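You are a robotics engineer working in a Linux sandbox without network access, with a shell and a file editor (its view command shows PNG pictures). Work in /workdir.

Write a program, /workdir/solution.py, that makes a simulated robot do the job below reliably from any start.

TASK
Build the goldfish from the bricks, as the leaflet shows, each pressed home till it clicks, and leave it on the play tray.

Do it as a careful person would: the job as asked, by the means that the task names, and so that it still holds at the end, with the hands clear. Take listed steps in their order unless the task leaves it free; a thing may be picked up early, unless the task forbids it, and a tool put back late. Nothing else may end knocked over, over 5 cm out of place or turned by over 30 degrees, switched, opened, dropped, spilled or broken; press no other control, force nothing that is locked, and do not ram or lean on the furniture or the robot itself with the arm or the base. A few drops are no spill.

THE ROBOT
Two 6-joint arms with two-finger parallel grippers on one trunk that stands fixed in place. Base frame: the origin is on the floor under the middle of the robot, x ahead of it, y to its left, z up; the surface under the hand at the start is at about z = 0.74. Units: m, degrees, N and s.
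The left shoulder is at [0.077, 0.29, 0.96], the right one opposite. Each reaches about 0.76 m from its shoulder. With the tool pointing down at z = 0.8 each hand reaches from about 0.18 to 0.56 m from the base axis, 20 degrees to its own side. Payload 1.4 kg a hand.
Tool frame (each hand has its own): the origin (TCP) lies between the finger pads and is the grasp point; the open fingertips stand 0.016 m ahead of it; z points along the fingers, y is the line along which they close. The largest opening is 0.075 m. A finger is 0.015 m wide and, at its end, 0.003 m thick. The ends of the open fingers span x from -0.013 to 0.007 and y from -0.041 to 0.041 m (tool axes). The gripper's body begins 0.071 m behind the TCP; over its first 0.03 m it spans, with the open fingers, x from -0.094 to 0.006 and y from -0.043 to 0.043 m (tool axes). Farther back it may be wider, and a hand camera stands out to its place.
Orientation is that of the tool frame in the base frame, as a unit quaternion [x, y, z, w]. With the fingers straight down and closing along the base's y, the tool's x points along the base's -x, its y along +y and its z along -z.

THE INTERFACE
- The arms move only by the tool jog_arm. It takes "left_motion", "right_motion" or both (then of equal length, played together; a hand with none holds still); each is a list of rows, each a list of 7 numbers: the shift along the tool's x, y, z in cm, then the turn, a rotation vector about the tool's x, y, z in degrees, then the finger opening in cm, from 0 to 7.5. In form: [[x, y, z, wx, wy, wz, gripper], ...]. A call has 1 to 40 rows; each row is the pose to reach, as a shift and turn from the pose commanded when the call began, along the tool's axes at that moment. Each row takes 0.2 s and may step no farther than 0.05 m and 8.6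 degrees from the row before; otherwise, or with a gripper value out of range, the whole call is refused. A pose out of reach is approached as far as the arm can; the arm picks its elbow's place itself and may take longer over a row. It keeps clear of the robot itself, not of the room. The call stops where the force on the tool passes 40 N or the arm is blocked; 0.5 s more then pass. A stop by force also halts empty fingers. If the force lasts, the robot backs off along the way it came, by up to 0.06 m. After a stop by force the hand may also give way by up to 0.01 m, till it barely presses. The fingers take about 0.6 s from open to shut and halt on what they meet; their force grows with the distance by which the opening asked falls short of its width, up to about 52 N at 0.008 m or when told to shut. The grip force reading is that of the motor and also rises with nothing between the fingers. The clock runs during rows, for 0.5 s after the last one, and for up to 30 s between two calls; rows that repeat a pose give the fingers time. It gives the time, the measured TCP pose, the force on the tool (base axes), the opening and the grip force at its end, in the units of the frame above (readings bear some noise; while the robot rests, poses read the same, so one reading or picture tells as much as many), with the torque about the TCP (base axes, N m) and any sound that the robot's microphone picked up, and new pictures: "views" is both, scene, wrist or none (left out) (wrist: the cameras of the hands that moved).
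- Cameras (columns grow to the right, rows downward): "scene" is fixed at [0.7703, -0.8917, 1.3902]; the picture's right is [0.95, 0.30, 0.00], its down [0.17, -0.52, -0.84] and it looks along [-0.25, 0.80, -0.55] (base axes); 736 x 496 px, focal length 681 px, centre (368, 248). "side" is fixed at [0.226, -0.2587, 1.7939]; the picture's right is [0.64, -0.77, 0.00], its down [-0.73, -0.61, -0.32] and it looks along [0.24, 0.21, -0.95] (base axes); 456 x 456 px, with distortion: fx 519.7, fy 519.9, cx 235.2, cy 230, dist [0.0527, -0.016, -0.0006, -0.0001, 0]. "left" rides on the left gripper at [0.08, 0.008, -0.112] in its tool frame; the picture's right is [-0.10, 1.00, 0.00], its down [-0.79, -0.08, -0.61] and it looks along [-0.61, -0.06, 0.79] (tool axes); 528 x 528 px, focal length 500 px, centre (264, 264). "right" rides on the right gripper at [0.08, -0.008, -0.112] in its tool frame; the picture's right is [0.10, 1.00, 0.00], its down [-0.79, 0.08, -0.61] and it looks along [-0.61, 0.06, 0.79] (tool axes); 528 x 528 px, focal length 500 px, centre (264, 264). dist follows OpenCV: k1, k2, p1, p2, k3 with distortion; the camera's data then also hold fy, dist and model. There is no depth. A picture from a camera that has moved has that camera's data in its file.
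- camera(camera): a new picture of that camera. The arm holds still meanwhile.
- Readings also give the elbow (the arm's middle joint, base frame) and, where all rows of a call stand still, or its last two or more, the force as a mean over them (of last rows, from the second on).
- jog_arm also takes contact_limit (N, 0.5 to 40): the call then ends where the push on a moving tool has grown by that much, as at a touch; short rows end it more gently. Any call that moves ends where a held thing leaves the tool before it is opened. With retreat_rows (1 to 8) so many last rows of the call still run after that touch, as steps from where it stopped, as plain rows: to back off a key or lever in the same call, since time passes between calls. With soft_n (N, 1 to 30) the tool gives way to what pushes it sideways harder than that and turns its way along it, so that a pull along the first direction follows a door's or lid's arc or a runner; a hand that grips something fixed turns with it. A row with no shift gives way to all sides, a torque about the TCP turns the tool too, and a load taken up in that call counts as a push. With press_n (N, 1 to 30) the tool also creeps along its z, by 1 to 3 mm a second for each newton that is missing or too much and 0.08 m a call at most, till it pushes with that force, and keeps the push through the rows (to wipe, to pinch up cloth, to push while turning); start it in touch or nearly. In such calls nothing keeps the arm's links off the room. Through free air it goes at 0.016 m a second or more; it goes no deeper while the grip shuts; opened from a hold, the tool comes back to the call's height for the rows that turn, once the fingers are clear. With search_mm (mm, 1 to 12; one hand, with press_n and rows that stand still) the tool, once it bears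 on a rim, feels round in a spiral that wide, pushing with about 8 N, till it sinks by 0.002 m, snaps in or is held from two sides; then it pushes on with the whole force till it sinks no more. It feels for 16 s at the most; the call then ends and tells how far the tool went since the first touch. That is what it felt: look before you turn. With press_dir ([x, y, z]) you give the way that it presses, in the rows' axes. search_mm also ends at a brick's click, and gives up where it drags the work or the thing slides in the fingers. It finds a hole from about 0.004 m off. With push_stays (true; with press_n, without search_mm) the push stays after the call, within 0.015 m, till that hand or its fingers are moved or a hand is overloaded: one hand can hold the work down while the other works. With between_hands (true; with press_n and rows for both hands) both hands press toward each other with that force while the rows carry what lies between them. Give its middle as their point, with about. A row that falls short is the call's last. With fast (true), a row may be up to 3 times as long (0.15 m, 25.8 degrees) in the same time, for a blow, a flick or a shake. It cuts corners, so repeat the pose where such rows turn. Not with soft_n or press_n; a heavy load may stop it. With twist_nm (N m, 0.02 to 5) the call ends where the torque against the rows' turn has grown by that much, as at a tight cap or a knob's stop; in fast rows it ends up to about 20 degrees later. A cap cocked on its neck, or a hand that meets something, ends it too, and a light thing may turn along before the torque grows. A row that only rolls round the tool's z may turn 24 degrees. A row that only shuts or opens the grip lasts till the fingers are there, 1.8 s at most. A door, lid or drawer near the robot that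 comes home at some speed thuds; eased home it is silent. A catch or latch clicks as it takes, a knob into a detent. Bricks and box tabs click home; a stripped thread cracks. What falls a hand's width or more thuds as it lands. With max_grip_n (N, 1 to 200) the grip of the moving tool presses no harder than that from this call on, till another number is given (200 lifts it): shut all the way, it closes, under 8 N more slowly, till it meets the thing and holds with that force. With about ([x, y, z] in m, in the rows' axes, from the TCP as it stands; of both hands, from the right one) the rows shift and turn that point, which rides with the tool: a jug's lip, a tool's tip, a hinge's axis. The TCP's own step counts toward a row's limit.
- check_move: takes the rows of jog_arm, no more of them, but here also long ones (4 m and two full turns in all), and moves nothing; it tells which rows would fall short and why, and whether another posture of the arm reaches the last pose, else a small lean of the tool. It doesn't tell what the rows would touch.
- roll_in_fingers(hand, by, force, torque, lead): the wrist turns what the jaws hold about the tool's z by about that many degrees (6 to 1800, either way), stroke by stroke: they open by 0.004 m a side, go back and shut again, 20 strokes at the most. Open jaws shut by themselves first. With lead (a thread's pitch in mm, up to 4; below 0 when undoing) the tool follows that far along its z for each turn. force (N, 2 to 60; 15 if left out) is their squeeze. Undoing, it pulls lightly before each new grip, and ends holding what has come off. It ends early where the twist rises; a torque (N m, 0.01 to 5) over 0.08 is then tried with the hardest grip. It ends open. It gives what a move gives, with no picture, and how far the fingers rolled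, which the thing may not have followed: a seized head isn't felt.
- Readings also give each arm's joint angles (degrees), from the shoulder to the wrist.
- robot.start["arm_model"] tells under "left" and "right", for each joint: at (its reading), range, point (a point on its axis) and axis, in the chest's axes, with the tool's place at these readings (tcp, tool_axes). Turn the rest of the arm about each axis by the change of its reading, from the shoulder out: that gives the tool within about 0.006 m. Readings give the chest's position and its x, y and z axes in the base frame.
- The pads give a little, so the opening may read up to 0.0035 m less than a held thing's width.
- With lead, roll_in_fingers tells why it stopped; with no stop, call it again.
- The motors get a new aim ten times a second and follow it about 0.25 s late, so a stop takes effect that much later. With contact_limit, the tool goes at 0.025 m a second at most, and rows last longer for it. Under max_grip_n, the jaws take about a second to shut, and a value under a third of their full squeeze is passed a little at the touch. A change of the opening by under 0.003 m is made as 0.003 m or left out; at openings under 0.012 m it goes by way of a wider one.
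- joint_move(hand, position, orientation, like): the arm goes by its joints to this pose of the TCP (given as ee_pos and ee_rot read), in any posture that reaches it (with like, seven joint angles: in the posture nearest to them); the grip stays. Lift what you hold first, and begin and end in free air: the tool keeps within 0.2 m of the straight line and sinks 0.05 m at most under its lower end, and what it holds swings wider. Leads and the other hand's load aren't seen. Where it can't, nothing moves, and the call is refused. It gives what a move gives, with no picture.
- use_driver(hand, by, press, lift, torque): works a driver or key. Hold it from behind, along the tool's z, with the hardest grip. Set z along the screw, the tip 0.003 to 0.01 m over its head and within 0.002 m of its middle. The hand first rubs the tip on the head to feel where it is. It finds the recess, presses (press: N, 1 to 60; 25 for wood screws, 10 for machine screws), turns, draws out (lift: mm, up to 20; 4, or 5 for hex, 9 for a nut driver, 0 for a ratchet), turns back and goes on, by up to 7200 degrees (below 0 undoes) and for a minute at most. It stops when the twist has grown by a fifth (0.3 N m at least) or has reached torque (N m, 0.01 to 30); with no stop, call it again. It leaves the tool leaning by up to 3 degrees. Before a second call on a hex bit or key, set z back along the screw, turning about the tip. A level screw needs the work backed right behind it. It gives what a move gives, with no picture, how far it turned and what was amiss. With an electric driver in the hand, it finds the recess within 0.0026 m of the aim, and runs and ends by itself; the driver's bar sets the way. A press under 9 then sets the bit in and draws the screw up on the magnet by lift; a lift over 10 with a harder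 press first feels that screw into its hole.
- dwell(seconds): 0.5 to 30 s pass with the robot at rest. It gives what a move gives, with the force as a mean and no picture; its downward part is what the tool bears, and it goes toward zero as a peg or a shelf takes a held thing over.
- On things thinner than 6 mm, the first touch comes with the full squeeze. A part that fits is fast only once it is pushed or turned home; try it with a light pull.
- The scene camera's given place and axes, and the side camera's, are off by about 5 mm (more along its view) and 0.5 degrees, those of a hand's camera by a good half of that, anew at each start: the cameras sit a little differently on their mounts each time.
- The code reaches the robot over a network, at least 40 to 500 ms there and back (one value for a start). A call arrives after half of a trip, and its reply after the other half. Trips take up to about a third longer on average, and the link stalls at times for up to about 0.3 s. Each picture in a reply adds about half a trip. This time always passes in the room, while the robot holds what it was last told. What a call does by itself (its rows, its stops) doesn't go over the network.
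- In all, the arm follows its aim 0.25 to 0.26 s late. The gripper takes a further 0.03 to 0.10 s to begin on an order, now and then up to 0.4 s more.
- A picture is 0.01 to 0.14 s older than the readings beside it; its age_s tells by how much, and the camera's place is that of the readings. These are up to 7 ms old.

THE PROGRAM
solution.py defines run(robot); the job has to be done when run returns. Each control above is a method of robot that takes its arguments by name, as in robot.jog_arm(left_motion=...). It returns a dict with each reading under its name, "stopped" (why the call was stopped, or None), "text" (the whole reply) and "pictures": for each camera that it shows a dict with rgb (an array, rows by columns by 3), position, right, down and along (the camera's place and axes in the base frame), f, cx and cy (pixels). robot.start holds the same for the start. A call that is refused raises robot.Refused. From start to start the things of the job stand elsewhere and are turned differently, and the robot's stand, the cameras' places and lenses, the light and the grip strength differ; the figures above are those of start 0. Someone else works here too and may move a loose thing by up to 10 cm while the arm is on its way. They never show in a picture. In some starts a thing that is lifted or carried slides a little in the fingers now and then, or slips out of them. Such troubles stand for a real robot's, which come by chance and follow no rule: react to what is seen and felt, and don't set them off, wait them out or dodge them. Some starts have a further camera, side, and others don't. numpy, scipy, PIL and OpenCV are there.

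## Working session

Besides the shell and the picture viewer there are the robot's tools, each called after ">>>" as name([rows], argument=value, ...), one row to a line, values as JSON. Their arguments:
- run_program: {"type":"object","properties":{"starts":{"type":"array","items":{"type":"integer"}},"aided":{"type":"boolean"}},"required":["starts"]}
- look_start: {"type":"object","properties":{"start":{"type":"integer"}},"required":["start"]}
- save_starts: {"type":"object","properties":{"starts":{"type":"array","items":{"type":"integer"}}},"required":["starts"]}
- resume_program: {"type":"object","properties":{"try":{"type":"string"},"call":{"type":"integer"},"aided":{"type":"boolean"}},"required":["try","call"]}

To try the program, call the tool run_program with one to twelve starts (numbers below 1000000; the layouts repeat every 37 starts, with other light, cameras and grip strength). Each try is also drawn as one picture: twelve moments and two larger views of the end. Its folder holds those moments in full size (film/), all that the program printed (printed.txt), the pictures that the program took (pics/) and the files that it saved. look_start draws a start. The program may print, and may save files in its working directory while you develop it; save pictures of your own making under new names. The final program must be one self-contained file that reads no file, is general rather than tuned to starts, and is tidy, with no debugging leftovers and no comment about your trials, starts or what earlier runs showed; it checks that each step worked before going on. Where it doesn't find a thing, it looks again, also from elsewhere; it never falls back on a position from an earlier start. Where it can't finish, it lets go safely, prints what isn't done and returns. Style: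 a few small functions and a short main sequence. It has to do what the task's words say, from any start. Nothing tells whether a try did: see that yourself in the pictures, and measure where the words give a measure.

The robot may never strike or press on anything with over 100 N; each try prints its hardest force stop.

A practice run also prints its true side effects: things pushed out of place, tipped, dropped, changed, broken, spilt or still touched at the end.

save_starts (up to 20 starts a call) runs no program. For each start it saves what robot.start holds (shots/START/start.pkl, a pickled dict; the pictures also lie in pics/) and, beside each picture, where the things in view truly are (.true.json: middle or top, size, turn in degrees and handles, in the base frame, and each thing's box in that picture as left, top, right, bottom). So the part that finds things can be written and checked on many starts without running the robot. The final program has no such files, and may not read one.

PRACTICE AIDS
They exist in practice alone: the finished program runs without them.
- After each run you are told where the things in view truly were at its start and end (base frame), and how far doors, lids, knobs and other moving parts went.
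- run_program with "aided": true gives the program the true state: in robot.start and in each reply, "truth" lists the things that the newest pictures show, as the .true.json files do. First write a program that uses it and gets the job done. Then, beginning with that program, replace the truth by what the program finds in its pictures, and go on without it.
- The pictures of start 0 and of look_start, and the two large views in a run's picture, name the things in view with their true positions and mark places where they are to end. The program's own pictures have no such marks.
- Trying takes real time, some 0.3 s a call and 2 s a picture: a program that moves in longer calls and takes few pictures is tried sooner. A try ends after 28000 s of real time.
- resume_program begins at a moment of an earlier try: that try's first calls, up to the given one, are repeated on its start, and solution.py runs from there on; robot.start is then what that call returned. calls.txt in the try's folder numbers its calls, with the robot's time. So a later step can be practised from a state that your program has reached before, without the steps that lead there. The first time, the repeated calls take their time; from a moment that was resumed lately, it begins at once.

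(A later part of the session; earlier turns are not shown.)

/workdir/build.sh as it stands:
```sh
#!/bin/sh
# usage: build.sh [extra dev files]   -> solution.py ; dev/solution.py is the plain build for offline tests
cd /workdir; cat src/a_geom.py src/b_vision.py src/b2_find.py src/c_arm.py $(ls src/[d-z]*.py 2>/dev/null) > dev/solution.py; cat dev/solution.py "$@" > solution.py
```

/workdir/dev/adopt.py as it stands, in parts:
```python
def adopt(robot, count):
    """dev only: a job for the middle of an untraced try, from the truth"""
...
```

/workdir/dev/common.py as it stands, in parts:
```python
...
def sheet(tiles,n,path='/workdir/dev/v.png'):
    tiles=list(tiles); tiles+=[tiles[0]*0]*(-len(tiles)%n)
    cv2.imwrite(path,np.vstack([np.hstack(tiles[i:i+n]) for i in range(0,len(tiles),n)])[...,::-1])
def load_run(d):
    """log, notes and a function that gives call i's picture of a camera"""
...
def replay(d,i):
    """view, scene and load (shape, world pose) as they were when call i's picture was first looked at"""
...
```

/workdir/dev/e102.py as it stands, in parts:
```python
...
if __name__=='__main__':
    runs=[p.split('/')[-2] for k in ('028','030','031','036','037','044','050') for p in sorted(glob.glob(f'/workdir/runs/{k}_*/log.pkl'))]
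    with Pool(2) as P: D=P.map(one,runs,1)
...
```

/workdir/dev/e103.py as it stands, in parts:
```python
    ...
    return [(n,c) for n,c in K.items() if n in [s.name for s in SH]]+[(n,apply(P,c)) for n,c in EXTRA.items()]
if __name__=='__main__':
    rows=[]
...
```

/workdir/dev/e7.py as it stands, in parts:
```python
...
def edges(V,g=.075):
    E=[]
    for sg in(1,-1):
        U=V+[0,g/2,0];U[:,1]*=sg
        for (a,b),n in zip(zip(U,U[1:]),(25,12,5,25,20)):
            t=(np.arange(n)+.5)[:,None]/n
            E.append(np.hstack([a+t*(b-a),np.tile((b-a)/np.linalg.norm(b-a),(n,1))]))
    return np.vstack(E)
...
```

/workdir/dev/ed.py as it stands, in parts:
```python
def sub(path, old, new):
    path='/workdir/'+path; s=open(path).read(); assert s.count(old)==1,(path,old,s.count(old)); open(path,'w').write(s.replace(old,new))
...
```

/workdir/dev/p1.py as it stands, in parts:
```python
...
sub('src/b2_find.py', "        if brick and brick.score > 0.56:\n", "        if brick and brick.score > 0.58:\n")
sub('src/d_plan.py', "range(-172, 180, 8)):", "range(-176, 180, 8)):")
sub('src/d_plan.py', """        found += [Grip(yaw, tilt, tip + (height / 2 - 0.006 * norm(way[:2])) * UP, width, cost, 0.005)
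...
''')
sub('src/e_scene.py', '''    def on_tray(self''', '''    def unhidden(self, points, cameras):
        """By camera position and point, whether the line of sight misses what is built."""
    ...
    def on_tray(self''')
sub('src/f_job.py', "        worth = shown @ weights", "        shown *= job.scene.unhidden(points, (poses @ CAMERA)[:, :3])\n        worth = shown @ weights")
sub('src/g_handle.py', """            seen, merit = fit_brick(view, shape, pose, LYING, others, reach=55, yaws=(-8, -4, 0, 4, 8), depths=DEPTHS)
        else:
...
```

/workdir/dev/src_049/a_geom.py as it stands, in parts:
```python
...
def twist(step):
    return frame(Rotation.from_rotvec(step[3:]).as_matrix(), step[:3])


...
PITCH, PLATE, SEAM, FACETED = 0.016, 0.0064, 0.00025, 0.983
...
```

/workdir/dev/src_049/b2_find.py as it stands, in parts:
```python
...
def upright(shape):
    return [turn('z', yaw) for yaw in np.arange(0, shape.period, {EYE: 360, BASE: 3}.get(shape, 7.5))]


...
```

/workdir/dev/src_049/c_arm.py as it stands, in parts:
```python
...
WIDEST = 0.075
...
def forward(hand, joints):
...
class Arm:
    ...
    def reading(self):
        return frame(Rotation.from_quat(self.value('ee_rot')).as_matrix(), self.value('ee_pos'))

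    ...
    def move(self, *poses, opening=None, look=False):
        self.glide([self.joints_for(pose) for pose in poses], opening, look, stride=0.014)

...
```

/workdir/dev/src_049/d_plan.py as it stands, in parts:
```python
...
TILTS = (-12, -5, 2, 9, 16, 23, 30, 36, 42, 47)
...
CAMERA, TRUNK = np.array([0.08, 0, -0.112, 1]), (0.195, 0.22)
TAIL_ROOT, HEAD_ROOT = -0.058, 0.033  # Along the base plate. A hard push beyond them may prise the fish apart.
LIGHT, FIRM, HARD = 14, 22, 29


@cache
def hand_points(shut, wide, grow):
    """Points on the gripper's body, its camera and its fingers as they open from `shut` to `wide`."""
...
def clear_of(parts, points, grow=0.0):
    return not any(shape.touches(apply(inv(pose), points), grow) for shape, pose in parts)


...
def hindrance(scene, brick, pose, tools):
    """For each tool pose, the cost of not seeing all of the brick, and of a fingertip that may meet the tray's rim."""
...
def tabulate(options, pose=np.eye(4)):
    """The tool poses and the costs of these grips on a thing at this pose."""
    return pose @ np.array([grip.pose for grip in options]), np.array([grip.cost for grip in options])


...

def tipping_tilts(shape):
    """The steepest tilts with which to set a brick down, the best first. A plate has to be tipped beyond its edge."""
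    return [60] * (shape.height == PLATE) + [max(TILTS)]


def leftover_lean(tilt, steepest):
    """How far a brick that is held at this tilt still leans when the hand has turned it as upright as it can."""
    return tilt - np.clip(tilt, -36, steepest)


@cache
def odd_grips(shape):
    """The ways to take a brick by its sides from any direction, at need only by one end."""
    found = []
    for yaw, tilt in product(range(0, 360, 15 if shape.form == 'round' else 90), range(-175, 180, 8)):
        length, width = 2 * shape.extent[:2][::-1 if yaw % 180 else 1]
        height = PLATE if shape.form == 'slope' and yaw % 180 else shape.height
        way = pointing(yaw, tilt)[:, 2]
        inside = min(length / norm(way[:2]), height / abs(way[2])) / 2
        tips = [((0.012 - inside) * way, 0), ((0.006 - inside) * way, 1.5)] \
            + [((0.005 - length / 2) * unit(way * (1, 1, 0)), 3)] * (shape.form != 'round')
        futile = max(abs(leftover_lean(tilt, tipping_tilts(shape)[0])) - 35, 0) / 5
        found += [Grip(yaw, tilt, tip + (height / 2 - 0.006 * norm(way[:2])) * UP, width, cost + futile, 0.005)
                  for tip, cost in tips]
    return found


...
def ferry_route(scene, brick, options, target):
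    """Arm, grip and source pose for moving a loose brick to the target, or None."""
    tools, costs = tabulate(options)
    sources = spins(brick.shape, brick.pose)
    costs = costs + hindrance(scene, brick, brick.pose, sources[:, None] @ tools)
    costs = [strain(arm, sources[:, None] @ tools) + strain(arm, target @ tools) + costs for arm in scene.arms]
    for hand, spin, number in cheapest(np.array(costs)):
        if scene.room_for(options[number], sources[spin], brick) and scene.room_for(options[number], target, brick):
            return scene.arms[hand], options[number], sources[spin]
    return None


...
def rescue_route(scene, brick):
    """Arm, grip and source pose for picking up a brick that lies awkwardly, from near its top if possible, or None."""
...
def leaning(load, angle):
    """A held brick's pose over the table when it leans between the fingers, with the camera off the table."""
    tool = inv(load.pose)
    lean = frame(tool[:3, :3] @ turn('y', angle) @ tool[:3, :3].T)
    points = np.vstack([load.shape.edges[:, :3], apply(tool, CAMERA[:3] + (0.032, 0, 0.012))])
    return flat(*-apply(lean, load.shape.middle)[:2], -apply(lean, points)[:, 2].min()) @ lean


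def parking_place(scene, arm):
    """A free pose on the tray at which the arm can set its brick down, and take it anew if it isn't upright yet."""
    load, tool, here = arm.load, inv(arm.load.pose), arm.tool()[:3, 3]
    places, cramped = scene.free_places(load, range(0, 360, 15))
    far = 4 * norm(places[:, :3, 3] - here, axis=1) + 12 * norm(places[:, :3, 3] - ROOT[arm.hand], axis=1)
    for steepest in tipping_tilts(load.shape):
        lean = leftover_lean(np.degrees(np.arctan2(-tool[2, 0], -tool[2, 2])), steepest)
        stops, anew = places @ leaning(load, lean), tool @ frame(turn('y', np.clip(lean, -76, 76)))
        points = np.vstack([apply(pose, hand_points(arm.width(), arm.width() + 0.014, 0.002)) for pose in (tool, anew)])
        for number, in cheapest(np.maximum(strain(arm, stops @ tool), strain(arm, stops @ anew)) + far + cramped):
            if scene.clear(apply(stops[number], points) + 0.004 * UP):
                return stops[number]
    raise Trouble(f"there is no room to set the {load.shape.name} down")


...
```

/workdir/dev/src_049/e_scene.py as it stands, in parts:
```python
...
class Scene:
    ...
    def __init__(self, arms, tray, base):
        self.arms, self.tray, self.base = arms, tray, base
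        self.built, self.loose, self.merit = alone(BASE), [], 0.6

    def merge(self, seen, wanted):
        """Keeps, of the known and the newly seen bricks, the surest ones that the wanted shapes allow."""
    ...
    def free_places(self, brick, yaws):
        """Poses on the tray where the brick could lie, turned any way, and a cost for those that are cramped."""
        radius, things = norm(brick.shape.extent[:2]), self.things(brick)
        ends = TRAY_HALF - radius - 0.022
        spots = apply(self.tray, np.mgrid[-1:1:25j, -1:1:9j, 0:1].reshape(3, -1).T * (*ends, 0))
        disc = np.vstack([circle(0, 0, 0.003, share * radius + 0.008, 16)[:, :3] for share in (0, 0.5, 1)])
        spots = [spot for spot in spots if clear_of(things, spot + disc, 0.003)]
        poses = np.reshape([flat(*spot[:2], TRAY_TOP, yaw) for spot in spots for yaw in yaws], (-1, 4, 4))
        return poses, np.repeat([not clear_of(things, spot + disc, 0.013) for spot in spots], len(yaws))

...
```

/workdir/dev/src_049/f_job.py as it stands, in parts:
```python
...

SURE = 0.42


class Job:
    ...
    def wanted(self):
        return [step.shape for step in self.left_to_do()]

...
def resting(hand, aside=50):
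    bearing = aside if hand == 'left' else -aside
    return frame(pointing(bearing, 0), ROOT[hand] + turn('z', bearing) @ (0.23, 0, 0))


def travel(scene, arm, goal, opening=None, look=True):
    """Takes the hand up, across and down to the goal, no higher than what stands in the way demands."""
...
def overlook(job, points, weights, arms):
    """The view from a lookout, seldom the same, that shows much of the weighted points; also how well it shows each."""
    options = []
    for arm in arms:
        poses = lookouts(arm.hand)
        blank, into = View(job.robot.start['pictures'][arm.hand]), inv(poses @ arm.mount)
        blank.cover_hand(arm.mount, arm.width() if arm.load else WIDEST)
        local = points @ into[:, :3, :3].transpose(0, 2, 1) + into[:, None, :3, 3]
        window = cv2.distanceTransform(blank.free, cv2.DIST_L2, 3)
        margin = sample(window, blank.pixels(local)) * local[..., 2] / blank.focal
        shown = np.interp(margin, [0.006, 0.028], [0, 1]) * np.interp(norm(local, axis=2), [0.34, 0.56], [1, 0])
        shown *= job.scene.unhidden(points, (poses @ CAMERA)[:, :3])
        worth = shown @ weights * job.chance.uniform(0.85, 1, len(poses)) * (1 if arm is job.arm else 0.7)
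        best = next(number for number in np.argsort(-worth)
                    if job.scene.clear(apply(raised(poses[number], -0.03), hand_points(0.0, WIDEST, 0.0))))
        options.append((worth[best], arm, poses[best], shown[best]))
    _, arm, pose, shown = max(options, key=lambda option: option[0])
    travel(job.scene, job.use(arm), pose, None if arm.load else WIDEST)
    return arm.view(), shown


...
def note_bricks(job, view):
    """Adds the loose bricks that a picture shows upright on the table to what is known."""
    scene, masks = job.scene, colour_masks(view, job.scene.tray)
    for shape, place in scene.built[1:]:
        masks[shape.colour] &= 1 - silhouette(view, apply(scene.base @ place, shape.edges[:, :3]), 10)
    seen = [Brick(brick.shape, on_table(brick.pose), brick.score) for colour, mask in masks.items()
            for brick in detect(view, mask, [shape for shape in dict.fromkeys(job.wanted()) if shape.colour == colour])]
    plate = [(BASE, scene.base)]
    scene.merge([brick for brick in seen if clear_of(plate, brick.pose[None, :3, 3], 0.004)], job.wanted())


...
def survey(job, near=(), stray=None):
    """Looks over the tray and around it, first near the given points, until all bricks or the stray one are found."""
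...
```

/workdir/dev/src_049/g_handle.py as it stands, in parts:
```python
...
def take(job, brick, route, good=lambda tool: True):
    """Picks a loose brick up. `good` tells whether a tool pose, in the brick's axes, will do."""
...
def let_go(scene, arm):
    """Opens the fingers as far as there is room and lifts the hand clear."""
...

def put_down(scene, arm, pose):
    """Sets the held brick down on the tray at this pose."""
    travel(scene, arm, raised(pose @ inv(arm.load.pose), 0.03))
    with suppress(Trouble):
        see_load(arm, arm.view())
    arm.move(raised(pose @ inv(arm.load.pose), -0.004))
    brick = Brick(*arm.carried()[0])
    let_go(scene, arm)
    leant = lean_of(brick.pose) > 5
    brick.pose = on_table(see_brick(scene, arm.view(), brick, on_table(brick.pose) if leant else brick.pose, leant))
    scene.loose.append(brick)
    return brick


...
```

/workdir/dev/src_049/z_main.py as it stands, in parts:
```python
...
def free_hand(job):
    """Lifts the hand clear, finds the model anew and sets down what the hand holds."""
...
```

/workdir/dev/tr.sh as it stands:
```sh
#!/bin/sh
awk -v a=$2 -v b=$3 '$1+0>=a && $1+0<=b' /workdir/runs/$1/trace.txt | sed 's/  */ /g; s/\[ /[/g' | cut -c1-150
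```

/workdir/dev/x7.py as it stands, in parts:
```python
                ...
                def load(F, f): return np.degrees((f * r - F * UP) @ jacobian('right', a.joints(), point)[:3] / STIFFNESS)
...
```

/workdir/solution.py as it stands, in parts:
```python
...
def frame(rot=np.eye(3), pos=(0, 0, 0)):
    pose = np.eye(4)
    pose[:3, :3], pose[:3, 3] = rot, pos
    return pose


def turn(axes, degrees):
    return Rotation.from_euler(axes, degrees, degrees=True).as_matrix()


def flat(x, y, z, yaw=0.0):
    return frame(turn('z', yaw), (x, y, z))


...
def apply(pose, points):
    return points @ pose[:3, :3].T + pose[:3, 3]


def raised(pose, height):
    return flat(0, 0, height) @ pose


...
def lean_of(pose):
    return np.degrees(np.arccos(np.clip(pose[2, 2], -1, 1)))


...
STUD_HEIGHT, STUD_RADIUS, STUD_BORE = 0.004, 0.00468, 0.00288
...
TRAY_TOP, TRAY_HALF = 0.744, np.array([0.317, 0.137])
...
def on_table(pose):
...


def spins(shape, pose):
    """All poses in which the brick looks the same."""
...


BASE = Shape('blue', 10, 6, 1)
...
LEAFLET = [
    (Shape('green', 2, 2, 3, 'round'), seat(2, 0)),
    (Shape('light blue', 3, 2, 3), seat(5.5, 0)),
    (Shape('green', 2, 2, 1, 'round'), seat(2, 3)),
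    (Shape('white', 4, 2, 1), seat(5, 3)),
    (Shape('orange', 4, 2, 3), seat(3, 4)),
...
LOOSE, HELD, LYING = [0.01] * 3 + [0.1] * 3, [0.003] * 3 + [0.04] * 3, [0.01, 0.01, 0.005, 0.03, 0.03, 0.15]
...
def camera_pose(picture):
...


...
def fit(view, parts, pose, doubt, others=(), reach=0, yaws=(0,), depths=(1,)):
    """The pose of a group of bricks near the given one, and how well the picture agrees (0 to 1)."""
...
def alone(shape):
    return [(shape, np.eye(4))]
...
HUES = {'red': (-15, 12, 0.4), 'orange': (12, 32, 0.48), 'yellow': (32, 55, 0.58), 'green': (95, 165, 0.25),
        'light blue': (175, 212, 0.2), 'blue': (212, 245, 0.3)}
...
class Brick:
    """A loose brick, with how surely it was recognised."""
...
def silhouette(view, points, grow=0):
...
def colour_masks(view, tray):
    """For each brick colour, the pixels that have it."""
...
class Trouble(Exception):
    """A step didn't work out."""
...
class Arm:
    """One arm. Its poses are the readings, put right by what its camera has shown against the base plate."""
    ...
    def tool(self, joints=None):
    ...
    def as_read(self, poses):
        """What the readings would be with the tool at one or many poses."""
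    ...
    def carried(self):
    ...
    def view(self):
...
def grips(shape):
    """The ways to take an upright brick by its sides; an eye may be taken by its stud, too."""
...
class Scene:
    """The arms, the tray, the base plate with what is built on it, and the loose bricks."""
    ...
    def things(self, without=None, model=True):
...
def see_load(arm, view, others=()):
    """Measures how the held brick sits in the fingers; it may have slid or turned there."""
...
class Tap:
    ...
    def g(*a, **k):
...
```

>>> resume_program(try="049_start803", call=632, aided=true)

```text
start 803: the program ran to its end; ended at 1786 s after 187 calls; force stops 0; side effects: none; picture: runs/053_start803/film.png
truly, at the start (base frame, m): play tray top [0.505, 0.082, 0.744], turned -82.0 degrees; blue base plate middle [0.439, 0.072, 0.749], turned 99.0 degrees; light blue two-by-three brick middle [0.587, 0.115, 0.756], turned -83.0 degrees; green round brick middle [0.427, -0.069, 0.756], turned -81.0 degrees; white two-by-four building plate middle [0.432, 0.337, 0.749], turned -79.0 degrees; green round plate middle [0.488, -0.063, 0.749], turned 100.0 degrees; orange two-by-four brick middle [0.491, 0.347, 0.756], turned 99.0 degrees; orange two-by-three brick middle [0.558, -0.122, 0.756], turned 101.0 degrees; yellow two-by-four building plate middle [0.497, -0.142, 0.749], turned 98.0 degrees; orange two-by-three building plate middle [0.577, 0.191, 0.749], turned -83.0 degrees; orange two-by-four building plate middle [0.554, 0.352, 0.749], turned -81.0 degrees; orange two-by-two brick middle [0.436, -0.134, 0.756], turned -85.0 degrees; orange two-by-two sloped brick middle [0.546, -0.057, 0.756], turned -84.0 degrees; red two-by-two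 sloped brick middle [0.445, 0.261, 0.756], turned 95.0 degrees; white one-by-two brick middle [0.36, 0.347, 0.756], turned -85.0 degrees; black round brick middle [0.367, 0.29, 0.756], turned 100.0 degrees
truly, at the end (base frame, m): play tray top [0.504, 0.082, 0.744], turned -82.0 degrees; blue base plate middle [0.43, 0.067, 0.749], turned 99.0 degrees; green round brick middle [0.423, 0.115, 0.762], turned -81.0 degrees; orange two-by-four brick middle [0.425, 0.099, 0.788], turned 99.0 degrees; orange two-by-three brick middle [0.434, 0.044, 0.788], turned 99.0 degrees; yellow two-by-four building plate middle [0.43, 0.067, 0.801], turned -171.0 degrees; orange two-by-three building plate middle [0.436, 0.028, 0.801], turned 99.0 degrees; orange two-by-four building plate middle [0.422, 0.115, 0.801], turned 99.0 degrees; orange two-by-two brick middle [0.43, 0.067, 0.814], turned -81.0 degrees; orange two-by-two sloped brick middle [0.434, 0.035, 0.833], turned -81.0 degrees; red two-by-two sloped brick middle [0.42, 0.13, 0.814], turned -81.0 degrees; orange two-by-two sloped brick middle [0.425, 0.099, 0.814], turned 99.0 degrees; red two-by-three sloped brick middle [0.428, 0.075, 0.833], turned 99.0 degrees; play tray middle [0.504, 0.082, 0.746], turned -82.0 degrees; green soccer jersey middle [0.368, 0.71, 0.772], its own corners (two of the hem, then the upper outer ends) [[0.378, 0.693, 0.761], [0.382, 0.714, 0.741], [0.307, 0.725, 0.741], [0.471, 0.741, 0.747]], the middle of its top edge [0.368, 0.772, 0.741], 19% lying open; goldfish leaflet middle [0.867, 0.124, 0.873], turned -94.0 degrees
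7.2 0 15 set()
7.2 180 15 {10, 14}
net -1
2.3 0 15 {10, 14}
2.3 180 15 {16, 10, 14}
net -5
real time 1046 in calls 1025 calls 188 pictures 160 clock 1785.5
BUILT 17
```

```bash
cd /workdir/dev && grep -n "heard\|straddled" ../runs/053_start803/trace.txt | cut -c1-200; python e101.py ../runs/053_start803/g*.pkl; ls ../runs/053_start803/g*
```

```text
9:20   straddled [ 0.2   0.02 -1.21  0.07 -0.25 -0.05]
10:26   straddled [-1.    0.84 -0.39  0.85 -0.54 -0.5 ]
11:39     heard: pop
12:40     heard: click
13:44     heard: pop
14:49     heard: click, pop
15:52     heard: click
16:61     heard: pop
17:63     heard: click
18:66     heard: pop
19:69     heard: click
20:71     heard: pop
21:78     heard: click
22:82     heard: pop
23:86     heard: pop, pop
24:99     heard: click, click, click, pop, pop
25:101     heard: click
27:106   straddled [-0.59 -0.56 -1.21 -0.21 -0.02  0.25]
29:112   straddled [-0.73  0.4  -0.68  1.2  -0.03 -1.03]
30:116     heard: pop, pop
31:118     heard: pop
32:120     heard: click, click, click
33:131     heard: pop, pop
34:133     heard: click, click
35:136     heard: pop
36:137     heard: click
37:142     heard: pop, pop
38:147     heard: pop, pop, pop
39:150     heard: click, click
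40:157     heard: pop, pop, pop
41:160     heard: click
42:162     heard: pop
43:164     heard: pop
44:170     heard: click, pop
45:172     heard: pop, click, click
46:175     heard: click
47:178     heard: click
48:179     heard: click
49:183     heard: pop
50:184     heard: click, pop, pop, pop
51:185     heard: click
 0 blue base plate                  -0.05  0.13  0.00 n 70 | -0.05  0.02  0.00 n 70
 1 green round brick                -0.05 -0.02  0.28 n 70 | -0.00 -0.06  0.29 n 70
 2 light blue two-by-three brick     0.00  0.00  0.62 n  0 |  0.03 -0.01 -0.07 n 70
 3 green round plate                 0.00  0.00  0.62 n  0 |  0.00  0.00  0.31 n  0
 4 white two-by-four building plate  0.00  0.00  0.62 n  0 |  0.00  0.00  0.31 n  0
 5 orange two-by-four brick         -0.14 -0.08  0.72 n 70 |  0.07  0.04  0.34 n 70
 6 orange two-by-three brick        -0.01 -0.00  0.66 n 70 |  0.04  0.07  0.32 n 70
 7 yellow two-by-four building plat -0.06 -0.03  0.82 n 70 |  0.07  0.01  0.37 n 70
 8 orange two-by-four building plat -0.04  0.00  0.68 n 70 |  0.07  0.02  0.39 n 70
 9 orange two-by-three building pla  0.03 -0.08  0.59 n 70 |  0.01 -0.04  0.35 n 70
10 orange two-by-two sloped brick   -0.14 -0.03  0.63 n 70 |  0.03 -0.05  0.33 n 70
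11 orange two-by-two brick          -0.06  0.06  0.84 n 70 | -0.03 -0.01  0.30 n 70
12 red two-by-two sloped brick      -0.13 -0.02  0.61 n 70 |  0.06  0.02  0.45 n 70
13 white one-by-two brick            0.00  0.00  0.62 n  0 | -0.11 -0.03  0.30 n 70
14 black round brick                 0.24 -0.05  0.71 n 70 | -0.03  0.02  0.40 n 70
15 black round brick                 0.24 -0.03  0.55 n 70 | -0.08 -0.05  0.39 n 70
16 red two-by-three sloped brick    -0.26  0.10  0.75 n 70 |  0.00  0.00  0.31 n  0
17 orange two-by-two sloped brick    0.46  0.05  0.78 n 70 | -0.08  0.04  0.42 n 70
../runs/053_start803/g2.3_180.pkl
../runs/053_start803/g7.2_180.pkl
```

```bash
cd /workdir/dev && (cd .. && ./build.sh) && grep -c heard ../runs/051_start784/trace.txt ../runs/052_start803/trace.txt; cat > e106.py <<'E'
"""how high a brick ends over its place when set down"""
from common import *
from solution import *
import re
rows=[]
for p in [p for k in ('028','030','031','036','037','044') for p in sorted(glob.glob(f'/workdir/runs/{k}_*/log.pkl'))]:
    log,notes=pickle.load(open(p,'rb'))
    for l in open(p.replace('log.pkl','trace.txt')):
        m=re.match(r'(\d+)\s+put_down \[(.*)\]',l)
        if not m: continue
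        i=int(m[1]); x=np.array(m[2].split(),float)
        N=[n for n in notes if n[0]>i and n[1]=='view']
        if not N: continue
        j,_,st=N[0]; h=st['hand']; B=st['arms'][h]
        if not B['load'] or j+1>=len(log) or j>i+4: continue
        class R: start=log[j+1][2]
        a=Arm(R,h); a.error,a.offset=B['error'],B['offset']
        rows.append((((a.tool()@B['load'][1])[2,3]*1e3-x[2]),x[4],p[-20:-8],i))
A=np.array([r[:2] for r in rows]); up=A[:,1]<3
print(len(A),up.sum(),np.percentile(A[up,0],[0,2,10,50,90,98,100]),np.percentile(A[~up,0],[0,10,50,90,100]))
print(sorted(rows,key=lambda r:-r[0])[:8])
E
python e106.py; grep -c joint_move ../runs/049_start792/calls.txt; awk '{n+=($4=="joint_move")?2:1; if(n>=296&&n<=313) print n,$0}' ../runs/049_start792/calls.txt; grep -h "put_down" ../runs/03[0-6]*/trace.txt | sed 's/[][]/ /g' | awk '$7>30{print $5,$7}' | sort -k2 -n | tr '\n' ';'
```

```text
../runs/051_start784/trace.txt:0
../runs/052_start803/trace.txt:0
324 273 [-6.69 -5.19 -3.27 -1.2   5.93 20.06 68.49] [-6.78 -3.76 -1.4   3.16  9.95]
[(np.float64(68.48925456586437), np.float64(2.3), '030_start583', 222), (np.float64(65.82108349092675), np.float64(2.3), '030_start583', 226), (np.float64(32.3233863068549), np.float64(0.0), '037_start723', 199), (np.float64(30.311005217113347), np.float64(0.0), '037_start723', 162), (np.float64(27.204590671433607), np.float64(2.3), '030_start583', 234), (np.float64(26.95661624663944), np.float64(2.3), '030_start583', 230), (np.float64(11.272940941882212), np.float64(0.0), '037_start723', 394), (np.float64(11.076082193358616), np.float64(0.0), '037_start702', 490)]
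38
296 279 807.9 s jog_arm
297 280 809.8 s jog_arm
298 281 812.0 s jog_arm
299 282 813.7 s jog_arm
301 283 814.9 s joint_move
302 284 819.7 s jog_arm
303 285 824.4 s jog_arm
304 286 828.1 s jog_arm
305 287 835.0 s jog_arm
306 288 838.6 s jog_arm
307 289 841.9 s jog_arm
308 290 846.6 s jog_arm
309 291 852.0 s jog_arm
310 292 856.0 s jog_arm
311 293 861.6 s jog_arm
313 294 862.6 s joint_move
748.8 39.1;748.8 39.2;758.2 62.3;758.1 63.3;774.7 74.1;760.3 81.;776.2 82.2;760.6 82.4;759.8 82.6;768.1 89.6;760.2 89.7;760.1 90.4;760.2 91.5;760.7 94.5;769.9 94.7;760.6 97.7;762.2 98.;776.5 98.2;770.6 98.5;763.4 99.7;771.6 100.5;763.3 101.1;785.6 101.1;760.9 102.2;771.6 102.9;776.5 103.6;777.7 103.6;760.9 106.;764.9 106.6;761.4 106.7;764.9 107.1;765.5 111.3;766.1 111.7;761.2 114.1;784.5 114.1;766.3 115.;773.7 115.;766.7 116.4;774.7 118.9;766.9 119.3;770.2 126.5;
```

```bash
cd /workdir/dev && ./tr.sh 037_start723 161 170; python - <<'E'
from common import *
from solution import *
for run,a in (('037_start723',162),('037_start723',394),('037_start702',490)):
    log,notes=pickle.load(open(f'/workdir/runs/{run}/log.pkl','rb'))
    h=[n for n in notes if n[0]>a and n[1]=='view'][0][2]['hand']
    for i in range(a,a+7): print(i,log[i][0],len(log[i][1].get(h+'_motion',[])),log[i][2][h+'_ee_pos'],log[i][2][h+'_grip_width'],'views' in log[i][1])
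    print()
E
```

```text
162 load [-1.59 0.03 1.01 0.2 0.03 0.39] 0.55
162 held [0.18 -0. -1.34 0.73 -2.6 0.38] 0.55 0.0626
162 put_down [541.2 -153.8 744. 72.5 0. ]
163 load [-2.55 -30.98 -2.9 8.91 0.17 -4.29] 0.51
167 TROUBLE in see_brick the orange 2x4 plate isn't where it was
167 RECOVER
162 jog_arm 3 [0.6773, 0.1258, 0.7812] 0.0626 True
163 jog_arm 18 [0.525, -0.1503, 0.7975] 0.0626 True
164 jog_arm 12 [0.5152, -0.1488, 0.7918] 0.0626 False
165 jog_arm 2 [0.5168, -0.148, 0.7935] 0.0626 False
166 jog_arm 4 [0.5175, -0.1488, 0.7944] 0.0675 False
167 jog_arm 5 [0.5171, -0.1472, 0.8217] 0.0675 True
168 jog_arm 4 [0.5167, -0.1467, 0.8205] 0.0745 False

394 jog_arm 3 [0.6501, 0.0426, 0.7865] 0.0476 True
395 jog_arm 16 [0.5088, -0.1446, 0.8] 0.0465 True
396 jog_arm 10 [0.5201, -0.1284, 0.7751] 0.0465 False
397 jog_arm 4 [0.5191, -0.1298, 0.7762] 0.0514 False
398 jog_arm 5 [0.5192, -0.1296, 0.806] 0.0514 True
399 jog_arm 36 [0.2065, 0.4776, 0.9625] 0.0514 False
400 joint_move 0 [0.2066, 0.4777, 0.9625] 0.0514 False

490 jog_arm 3 [0.6199, 0.1677, 0.776] 0.0467 True
491 jog_arm 17 [0.4885, -0.1429, 0.7821] 0.0467 True
492 jog_arm 5 [0.4945, -0.1476, 0.7605] 0.0467 False
493 jog_arm 4 [0.4961, -0.1483, 0.7611] 0.0517 False
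494 jog_arm 5 [0.4946, -0.1475, 0.7893] 0.0517 True
495 jog_arm 36 [0.2118, 0.4857, 0.9466] 0.0517 False
496 joint_move 0 [0.2115, 0.4855, 0.9467] 0.0517 False
```

```bash
cd /workdir/dev && python - <<'E'
import re
s=open('e106.py').read()
s=s.replace("rows.append((((a.tool()@B['load'][1])[2,3]*1e3-x[2]),","r=np.array(log[j+1][1][h+'_motion'][-1]); goal=forward(h,B['command'])@twist(np.r_[r[:3]/100,np.radians(r[3:6])])\n        rows.append((round(float((a.reading()-goal)[2,3]*1e3),1),")
open('e106.py','w').write(s)
E
python e106.py; ls ../runs/049_start792/pics/31[0-2]*.json | head -1 | xargs cat | cut -c1-600
```

```text
324 273 [-2.6   4.54  6.7   9.9  16.58 23.66 42.2 ] [ 1.4  3.9  7.2 11.3 17.3]
[(42.2, np.float64(2.3), '030_start583', 222), (36.7, np.float64(2.3), '030_start583', 226), (34.6, np.float64(2.3), '030_start583', 234), (31.8, np.float64(0.0), '037_start723', 199), (29.4, np.float64(0.0), '037_start723', 162), (23.7, np.float64(0.0), '044_start776', 205), (23.6, np.float64(0.0), '037_start702', 490), (23.3, np.float64(0.0), '037_start671', 73)]
{"position": [0.3584, 0.1627, 0.9485], "right": [0.4204, 0.9073, 0.0139], "down": [0.2935, -0.1504, 0.944], "along": [0.8586, -0.3929, -0.3294], "f": 499.5, "cx": 264.0, "cy": 264.0, "age_s": 0.017}
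```

```bash
cd /workdir/dev && cat > e107.py <<'E'
from common import *
t=[]
for run,i in (('037_start723',162),('037_start723',199),('030_start583',222),('044_start776',205),('037_start702',490),('037_start671',73)):
    log,notes,pic=load_run(run)
    for j in [j for j in range(i+1,i+9) if log[j][2]['pictures']][:2]:
        im=cv2.resize(np.ascontiguousarray(pic(j,list(log[j][2]['pictures'])[0])['rgb'][:400]),(330,250),interpolation=cv2.INTER_AREA)
        t.append(cv2.putText(im,f'{run[-3:]}:{j}',(4,16),0,.5,(255,255,255),1))
sheet(t,4)
E
python e107.py
```

```text
(no output)
```

View /workdir/dev/v.png

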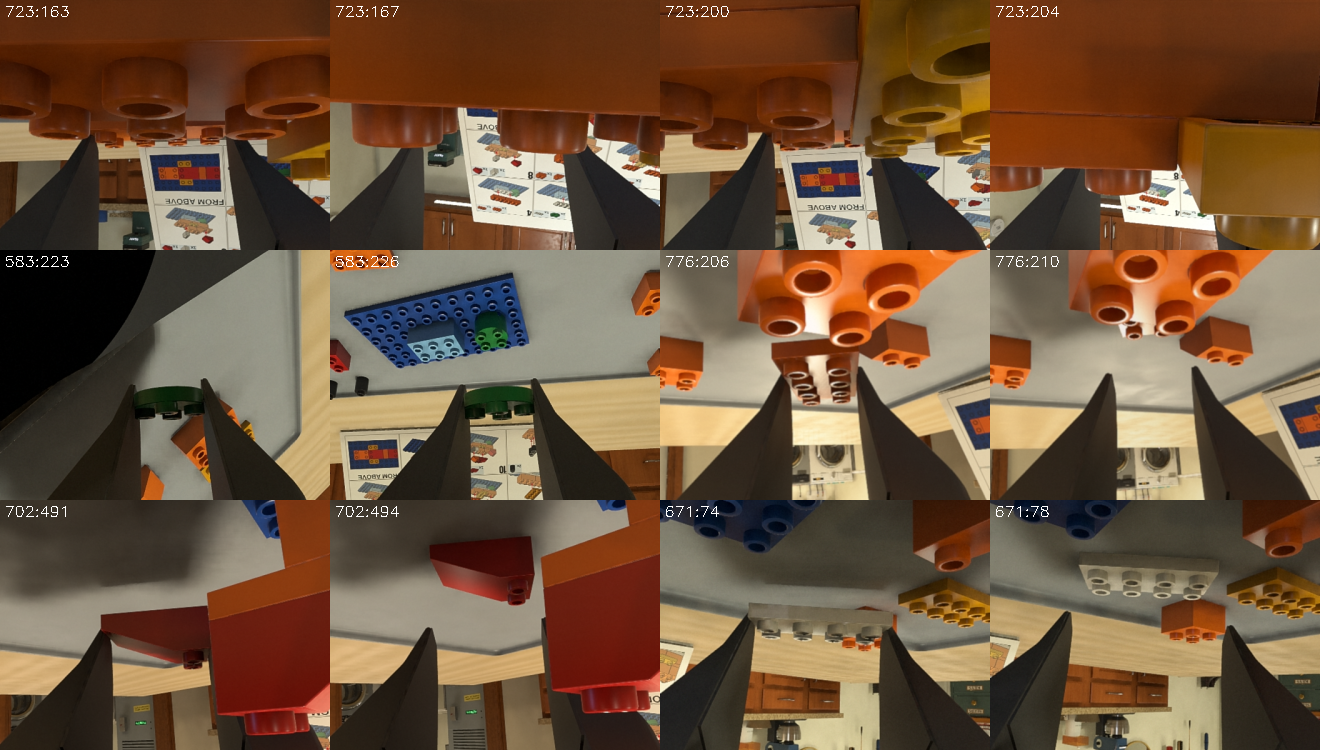

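```bash
cd /workdir/dev && cat > e108.py <<'E'
"""unexplained colour where a brick is to be set down"""
from common import *
from solution import *
import re
def taken(scene, view, load, pose):
    masks = colour_masks(view, scene.tray)
    place = silhouette(view, apply(pose, load[0].corners), 8)
    total = place.sum()
    for shape, known in [load]:
        place &= 1 - silhouette(view, apply(known, shape.edges[:, :3]), 6)
    col=np.max([masks[colour] for colour in HUES], axis=0)
    a=(place & col).sum()
    for shape, known in scene.things():
        place &= 1 - silhouette(view, apply(known, shape.edges[:, :3]), 25)
    return int(a), int((place & col).sum()), int(total)
if __name__=='__main__':
  rows=[]
  for p in [p for k in ('028','030','031','036','037','044') for p in sorted(glob.glob(f'/workdir/runs/{k}_*/log.pkl'))]:
    R=load_run(p.split('/')[-2]); log,notes,_=R
    for l in open(p.replace('log.pkl','trace.txt')):
        m=re.match(r'(\d+)\s+put_down \[(.*)\]',l)
        if not m: continue
        i=int(m[1]); x=np.array(m[2].split(),float)
        N=[n for n in notes if n[0]>i and n[1]=='view']
        if not N or x[4]>3: continue
        j=N[0][0]; v,sc,a=replay(R,j)
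        if not a.load or j>i+4: continue
        try: see_load(a,v)
        except Trouble: pass
        rows.append((*taken(sc,v,a.carried()[0],flat(*x[:3]/1e3,x[3])),p[-20:-8],j))
  A=np.array([r[:3] for r in rows]); print(len(A),np.percentile(A,[50,80,90,95,98,100],axis=0).T)
  for r in sorted(rows,key=lambda r:-r[1])[:10]: print(r)
E
python e108.py; cat > e109.py <<'E'
from e108 import *
log,notes,pic=load_run('050_start792'); st=[n for n in notes if n[1]=='end'][0][2]; h='left'
for n,k in ((256,8),(214,7)):
    f=f'/workdir/runs/049_start792/pics/{n}_left.json'; p={**log[0][2]['pictures'][h],**json.load(open(f))}; p['rgb']=cv2.imread(f[:-5]+'.png')[...,::-1]
    class R: start=log[0][2]
    a=Arm(R,h); read=camera_pose(p)@inv(inv(a.reading())@camera_pose(log[0][2]['pictures'][h])); B=st['arms'][h]; a.error,a.mount,a.offset=B['error'],B['mount'],B['offset']
    s=LEAFLET[k][0]
    a.reply={f'{h}_ee_rot':Rotation.from_matrix(read[:3,:3]).as_quat(),f'{h}_ee_pos':read[:3,3],f'{h}_grip_width':2*s.extent[0],'pictures':{h:p}}; v=a.view()
    pose,m=max((fit(v,alone(s),a.tool()@inv(g.pose),HELD,reach=12) for g in grips(s) if g.yaw==90),key=merit_of)
    sc=Scene([],st['tray'],st['base']); print(n,m,pose[:3,3],taken(sc,v,(s,pose),on_table(pose)))
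E
python e109.py
```

```text
273 [[    0.       0.       0.     111.2   8670.44 19538.  ]
 [    0.       0.       0.       0.     213.44  5920.  ]
 [16539.   21582.8  23121.8  23727.   25873.32 29803.  ]]
(14454, 5920, 21341, '037_start739', 176)
(14466, 5099, 20315, '044_start776', 206)
(12619, 4228, 20025, '037_start702', 178)
(2479, 1968, 19630, '037_start671', 74)
(3645, 576, 20585, '044_start775', 159)
(279, 279, 20821, '028_start570', 418)
(130, 130, 16267, '044_start776', 356)
(110, 110, 21809, '037_start679', 39)
(62, 62, 18994, '037_start702', 491)
(0, 0, 22458, '028_start555', 48)
256 0.6219914405903112 [0.55 0.13 0.77] (2474, 2474, 15265)
214 0.6305198117797385 [0.57 0.23 0.77] (0, 0, 20854)
```

```bash
cd /workdir/dev && cat > p29.py <<'E'
from ed import *
sub('src/e_scene.py', "self.built, self.loose, self.merit = alone(BASE), [], 0.6", "self.built, self.loose, self.shunned, self.merit = alone(BASE), [], [], 0.6")
sub('src/e_scene.py', "min(twins, default=1) > 0.025 \\", "min(twins, default=1) > 3.3 * brick.shape.extent[0] \\")
sub('src/e_scene.py', "        spots = [spot for spot in spots if clear_of(things, spot + disc, 0.003)]\n",
"""        spots = [spot for spot in spots
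                 if clear_of(things, spot + disc, 0.003) and all(norm(spot - other) > 0.05 for other in self.shunned)]
""")
sub('src/f_job.py', "SURE = 0.42\n", "SURE, SIGHT = 0.42, 0.54\n")
sub('src/f_job.py', "[0.34, 0.56], [1, 0])", "[0.34, SIGHT], [1, 0])")
sub('src/f_job.py', '''    """Adds the loose bricks that a picture shows upright on the table to what is known."""''', '''    """Adds the loose bricks that a picture shows upright on the table, and near enough to tell where they are."""''')
sub('src/f_job.py', '''    plate = [(BASE, scene.base)]
    scene.merge([brick for brick in seen if clear_of(plate, brick.pose[None, :3, 3], 0.004)], job.wanted())
''', '''    scene.merge([brick for brick in seen if norm((brick.pose - view.pose)[:3, 3]) < SIGHT
                 and clear_of([(BASE, scene.base)], brick.pose[None, :3, 3], 0.004)], job.wanted())
''')
sub('src/g_handle.py', '''def put_down(scene, arm, pose):
    """Sets the held brick down on the tray at this pose."""
    travel(scene, arm, raised(pose @ inv(arm.load.pose), 0.03))
    with suppress(Trouble):
        see_load(arm, arm.view())
''', '''def looks_taken(scene, arm, pose):
    """Whether a brick's colour shows where the held brick is to stand."""
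    view, (shape, held) = arm.view(), arm.carried()[0]
    masks, place = colour_masks(view, scene.tray), silhouette(view, apply(pose, shape.corners * (1, 1, 0)), 8)
    place = place > silhouette(view, apply(held, shape.edges[:, :3]), 6)
    return sum(masks[colour][place].sum() for colour in HUES) > 600


def put_down(scene, arm, pose):
    """Sets the held brick down on the tray at this pose."""
    travel(scene, arm, raised(pose @ inv(arm.load.pose), 0.03))
    with suppress(Trouble):
        see_load(arm, arm.view())
    if lean_of(pose) < 5 and len(scene.shunned) < 5 and looks_taken(scene, arm, pose):
        scene.shunned.append(pose[:3, 3])
        raise Trouble(f"something lies where the {arm.load.shape.name} was to be set down")
''')
sub('src/d_plan.py', '''    """Arm, grip and source pose for moving a loose brick to the target, or None."""
    tools, costs = tabulate(options)
    sources = spins(brick.shape, brick.pose)
    costs = costs + hindrance(scene, brick, brick.pose, sources[:, None] @ tools)
''', '''    """Arm, grip and source pose for moving a loose brick to the target with a clear view of that, or None."""
    tools, costs = tabulate(options)
    sources, blind = spins(brick.shape, brick.pose), hindrance(scene, brick, target, target @ tools) > 0
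    costs = np.where(blind, np.inf, costs) + hindrance(scene, brick, brick.pose, sources[:, None] @ tools)
''')
E
python p29.py && cd .. && ./build.sh && cd dev && cat > e110.py <<'E'
"""plans for turning an overturned plate"""
from common import *
from solution import *
import solution as S
rng=np.random.default_rng(0); out=[]
for run in ('044_start742','044_start744','044_start758','044_start776'):
    R=load_run(run); n=[n for n in R[1] if n[1]=='step'][8]; j=[m for m in R[1] if m[1]=='view' and m[0]>n[0]][0][0]
    v,sc,a=replay(R,j)
    for k in (8,3,2)*4:
        s=LEAFLET[k][0]; b=Brick(s,np.eye(4)); P,_=sc.free_places(b,range(0,360,10)); b.pose=P[rng.integers(len(P))]@frame(turn('x',180),(0,0,s.height+STUD_HEIGHT))
        r=rescue_route(sc,b)
        if not r: out.append((k,None)); continue
        arm,g,_=r; t=arm.as_read(raised(b.pose@g.pose,.03)); h=arm.hand
        arm.reply={f'{h}_ee_rot':Rotation.from_matrix(t[:3,:3]).as_quat(),f'{h}_ee_pos':t[:3,3],f'{h}_grip_width':g.width}; arm.load=Brick(s,inv(g.pose))
        try: p=parking_place(sc,arm); out.append((k,g.tilt,round(lean_of(p)),round(1e3*(apply(p,s.corners)[:,2].min()-TRAY_TOP))))
        except Trouble: out.append((k,g.tilt,'no room'))
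        arm.load=None
print(sorted(out,key=str))
E
python e110.py
```

```text
[(2, -135, 99, 0), (2, -135, 99, 0), (2, -135, 99, 1), (2, -135, 99, 1), (2, -135, 99, 1), (2, 145, 85, 27), (2, 145, 85, 27), (2, 145, 85, 27), (2, 145, 85, 27), (2, 145, 85, 27), (2, 145, 85, 27), (2, 145, 85, 27), (2, 145, 85, 28), (2, 145, 85, 28), (2, 145, 85, 28), (2, 145, 85, 28), (3, -135, 99, 0), (3, -135, 99, 0), (3, -135, 99, 0), (3, -135, 99, 0), (3, -135, 99, 0), (3, -135, 99, 0), (3, -135, 99, 0), (3, -143, 107, 0), (3, 145, 85, 11), (3, 145, 85, 11), (3, 145, 85, 24), (3, 145, 85, 27), (3, 153, 93, 11), (3, 153, 93, 27), (3, None), (3, None), (8, -135, 99, 0), (8, -135, 99, 0), (8, -135, 99, 0), (8, -135, 99, 0), (8, -135, 99, 0), (8, -135, 99, 0), (8, -135, 99, 0), (8, -135, 99, 0), (8, -135, 99, 0), (8, -143, 107, 0), (8, -143, 107, 0), (8, 145, 85, 19), (8, 145, 85, 19), (8, 145, 85, 24), (8, 145, 85, 27), (8, 153, 93, 27)]
```

```bash
cd /workdir/dev && cat > p30.py <<'E'
from ed import *
s=open('/workdir/src/d_plan.py').read()
a=s.index('def tipping_tilts'); b=s.index('@cache\ndef odd_grips')
s=s[:a]+'''def leftover_lean(tilt):
    """How far a brick that is held at this tilt still leans when the hand stands it on the table as best it can."""
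    return tilt - np.clip(tilt, -36, max(TILTS))


'''+s[b:]
open('/workdir/src/d_plan.py','w').write(s)
sub('src/d_plan.py', "max(abs(leftover_lean(tilt, tipping_tilts(shape)[0])) - 35, 0) / 5", "max(abs(leftover_lean(tilt)) - 35, 0) / 5")
sub('src/d_plan.py', "with the camera off the table.", "with the hand off the table.")
sub('src/d_plan.py', "apply(tool, CAMERA[:3] + (0.032, 0, 0.012))", "apply(tool, hand_points(0.0, 0.0, 0.0))")
sub('src/d_plan.py', '''    for steepest in tipping_tilts(load.shape):
        lean = leftover_lean(np.degrees(np.arctan2(-tool[2, 0], -tool[2, 2])), steepest)
''', '''    for most in TIPPING * (load.shape.height == PLATE) + (180,):
        lean = np.clip(leftover_lean(np.degrees(np.arctan2(-tool[2, 0], -tool[2, 2]))), -most, most)
''')
sub('src/d_plan.py', "LIGHT, FIRM, HARD = 14, 22, 29\n", "LIGHT, FIRM, HARD = 14, 22, 29\nTIPPING = (62, 70)  # A plate doesn't stay on its edge; let go at these leans, it falls upright.\n")
E
python p30.py && cd .. && ./build.sh && cd dev && python e110.py
```

```text
[(2, -135, 62, 59), (2, -135, 62, 61), (2, -135, 62, 61), (2, -135, 62, 61), (2, -135, 62, 61), (2, -135, 62, 61), (2, 145, 62, 83), (2, 145, 62, 83), (2, 145, 62, 83), (2, 145, 62, 83), (2, 145, 62, 83), (2, 145, 62, 83), (2, 145, 62, 83), (2, 145, 62, 83), (2, 145, 62, 83), (2, 145, 62, 83), (3, -135, 62, 47), (3, -135, 62, 47), (3, -135, 62, 47), (3, -135, 62, 47), (3, -135, 62, 59), (3, -135, 62, 61), (3, -135, 62, 61), (3, -135, 62, 61), (3, -135, 62, 61), (3, -143, 62, 60), (3, -143, 62, 74), (3, 145, 62, 68), (3, 145, 62, 68), (3, 145, 62, 83), (3, None), (3, None), (8, -135, 62, 54), (8, -135, 62, 54), (8, -135, 62, 54), (8, -135, 62, 54), (8, -135, 62, 54), (8, -135, 62, 59), (8, -135, 62, 61), (8, -135, 62, 61), (8, -135, 62, 61), (8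, -135, 62, 61), (8, -143, 62, 67), (8, -143, 62, 74), (8, 145, 62, 76), (8, 145, 62, 76), (8, 145, 62, 82), (8, 145, 62, 83)]
```

```bash
cd /workdir && cat > dev/flip.py <<'E'
def _run(robot):
    global TIPPING
    job = adopt(robot, 8); sc = job.scene; shape = LEAFLET[8][0]; survey(job)
    def true_plate():
        return next((t for t in robot.camera(camera='scene')['truth'] if t['name'] == 'orange two-by-three building plate'), None)
    leans = iter([62, 69, 62, 69, 65, 72, 65, 72, 62, 62, 62, 62, 62, 62])
    t = true_plate()
    for trial in range(13):
        sc.loose = [b for b in sc.loose if b.shape is not shape]
        if not t: break
        over = t['tilt'] > 120; turnover = frame(turn('x', 180), (0, 0, shape.height + STUD_HEIGHT))
        brick = Brick(shape, flat(*t['centre'][:2], TRAY_TOP, t['yaw']) @ (turnover if over else np.eye(4))); sc.loose.append(brick)
        try:
            if over: TIPPING = (next(leans),); route = rescue_route(sc, brick)
            else:
                TIPPING = (70,); opts = [g for g in grips(shape) if g.tilt > 40 and norm(g.tip[:2]) < .001]; route = ferry_route(sc, brick, opts, brick.pose)
            if not route: print('no route'); break
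            arm = take(job, brick, route)
            if not over: arm.load.pose = arm.load.pose @ turnover
            pose = parking_place(sc, arm); n = len(robot.log)
            print('over' if over else 'up  ', 'grip', route[1].yaw, route[1].tilt, 'lean', round(lean_of(pose)), 'drop', round(1e3 * (apply(pose, shape.corners)[:, 2].min() - TRAY_TOP)), end=' ')
            travel(sc, arm, raised(pose @ inv(arm.load.pose), 0.03)); arm.move(raised(pose @ inv(arm.load.pose), -0.004)); let_go(sc, arm)
            print([l for r in robot.log[n:] for l in r[2]['text'].splitlines() if l.startswith('heard')], end=' ')
        except Trouble as e:
            print(e, end=' '); pose = brick.pose; job.arm.adrift = True
            with suppress(Trouble): free_hand(job)
        travel(sc, job.arm, resting(job.arm.hand), WIDEST, look=False)
        t = true_plate(); print('->', t and (t['tilt'], 'off', round(1e3 * norm((t['centre'] - pose[:3, 3])[:2]))))
E
./build.sh dev/tap.py dev/trace.py dev/adopt.py dev/flip.py && python -c "import solution"
```

```text
(no output)
```

>>> resume_program(try="049_start792", call=253, aided=true)

```text
start 792: the program ran to its end; ended at 1004 s after 97 calls; force stops 0; side effects: none; picture: runs/054_start792/film.png
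truly, at the start (base frame, m): play tray top [0.521, -0.021, 0.744], turned -94.0 degrees; blue base plate middle [0.454, -0.017, 0.749], turned 87.0 degrees; light blue two-by-three brick middle [0.608, -0.006, 0.756], turned -95.0 degrees; green round brick middle [0.414, -0.152, 0.756], turned -93.0 degrees; white two-by-four building plate middle [0.502, 0.243, 0.749], turned -91.0 degrees; green round plate middle [0.475, -0.16, 0.749], turned 88.0 degrees; orange two-by-four brick middle [0.563, 0.241, 0.756], turned 87.0 degrees; orange two-by-three brick middle [0.531, -0.232, 0.756], turned 89.0 degrees; yellow two-by-four building plate middle [0.468, -0.239, 0.749], turned 86.0 degrees; orange two-by-three building plate middle [0.614, 0.071, 0.749], turned -95.0 degrees; orange two-by-four building plate middle [0.625, 0.233, 0.749], turned -93.0 degrees; orange two-by-two brick middle [0.41, -0.218, 0.756], turned -97.0 degrees; orange two-by-two sloped brick middle [0.533, -0.165, 0.756], turned -96.0 degrees; red two-by-two sloped brick middle [0.499, 0.166, 0.756], turned 83.0 degrees; white one-by-two brick middle [0.434, 0.268, 0.756], turned -97.0 degrees; black round brick middle [0.429, 0.211, 0.756], turned 88.0 degrees
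truly, at the end (base frame, m): play tray top [0.522, -0.021, 0.744], turned -94.0 degrees; blue base plate middle [0.462, -0.026, 0.749], turned 88.0 degrees; light blue two-by-three brick middle [0.462, -0.018, 0.762], turned -92.0 degrees; green round brick middle [0.461, -0.074, 0.762], turned 178.0 degrees; white two-by-four building plate middle [0.462, -0.026, 0.775], turned -92.0 degrees; green round plate middle [0.461, -0.074, 0.775], turned -2.0 degrees; orange two-by-four brick middle [0.461, -0.058, 0.788], turned 88.0 degrees; orange two-by-three brick middle [0.463, -0.002, 0.788], turned 88.0 degrees; yellow two-by-four building plate middle [0.462, -0.026, 0.801], turned 178.0 degrees; orange two-by-three building plate middle [0.435, 0.104, 0.749], turned -50.0 degrees; orange two-by-four building plate middle [0.461, -0.074, 0.8], turned 88.0 degrees; orange two-by-two brick middle [0.41, -0.219, 0.756], turned -97.0 degrees; orange two-by-two sloped brick middle [0.534, -0.166, 0.756], turned -96.0 degrees; red two-by-two sloped brick middle [0.5, 0.166, 0.756], turned 83.0 degrees; white one-by-two brick middle [0.435, 0.268, 0.756], turned -97.0 degrees; black round brick middle [0.43, 0.211, 0.756], turned 88.0 degrees
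the fingers didn't get round the brick -> (180, 'off', 0)
the fingers didn't get round the brick -> (180, 'off', 0)
the fingers didn't get round the brick -> (180, 'off', 0)
the fingers didn't get round the brick -> (180, 'off', 1)
over grip 270 -135 lean 65 drop 41 [] -> (0, 'off', 13)
no route
real time 417 in calls 379 calls 98 pictures 70 clock None
BUILT 8
```

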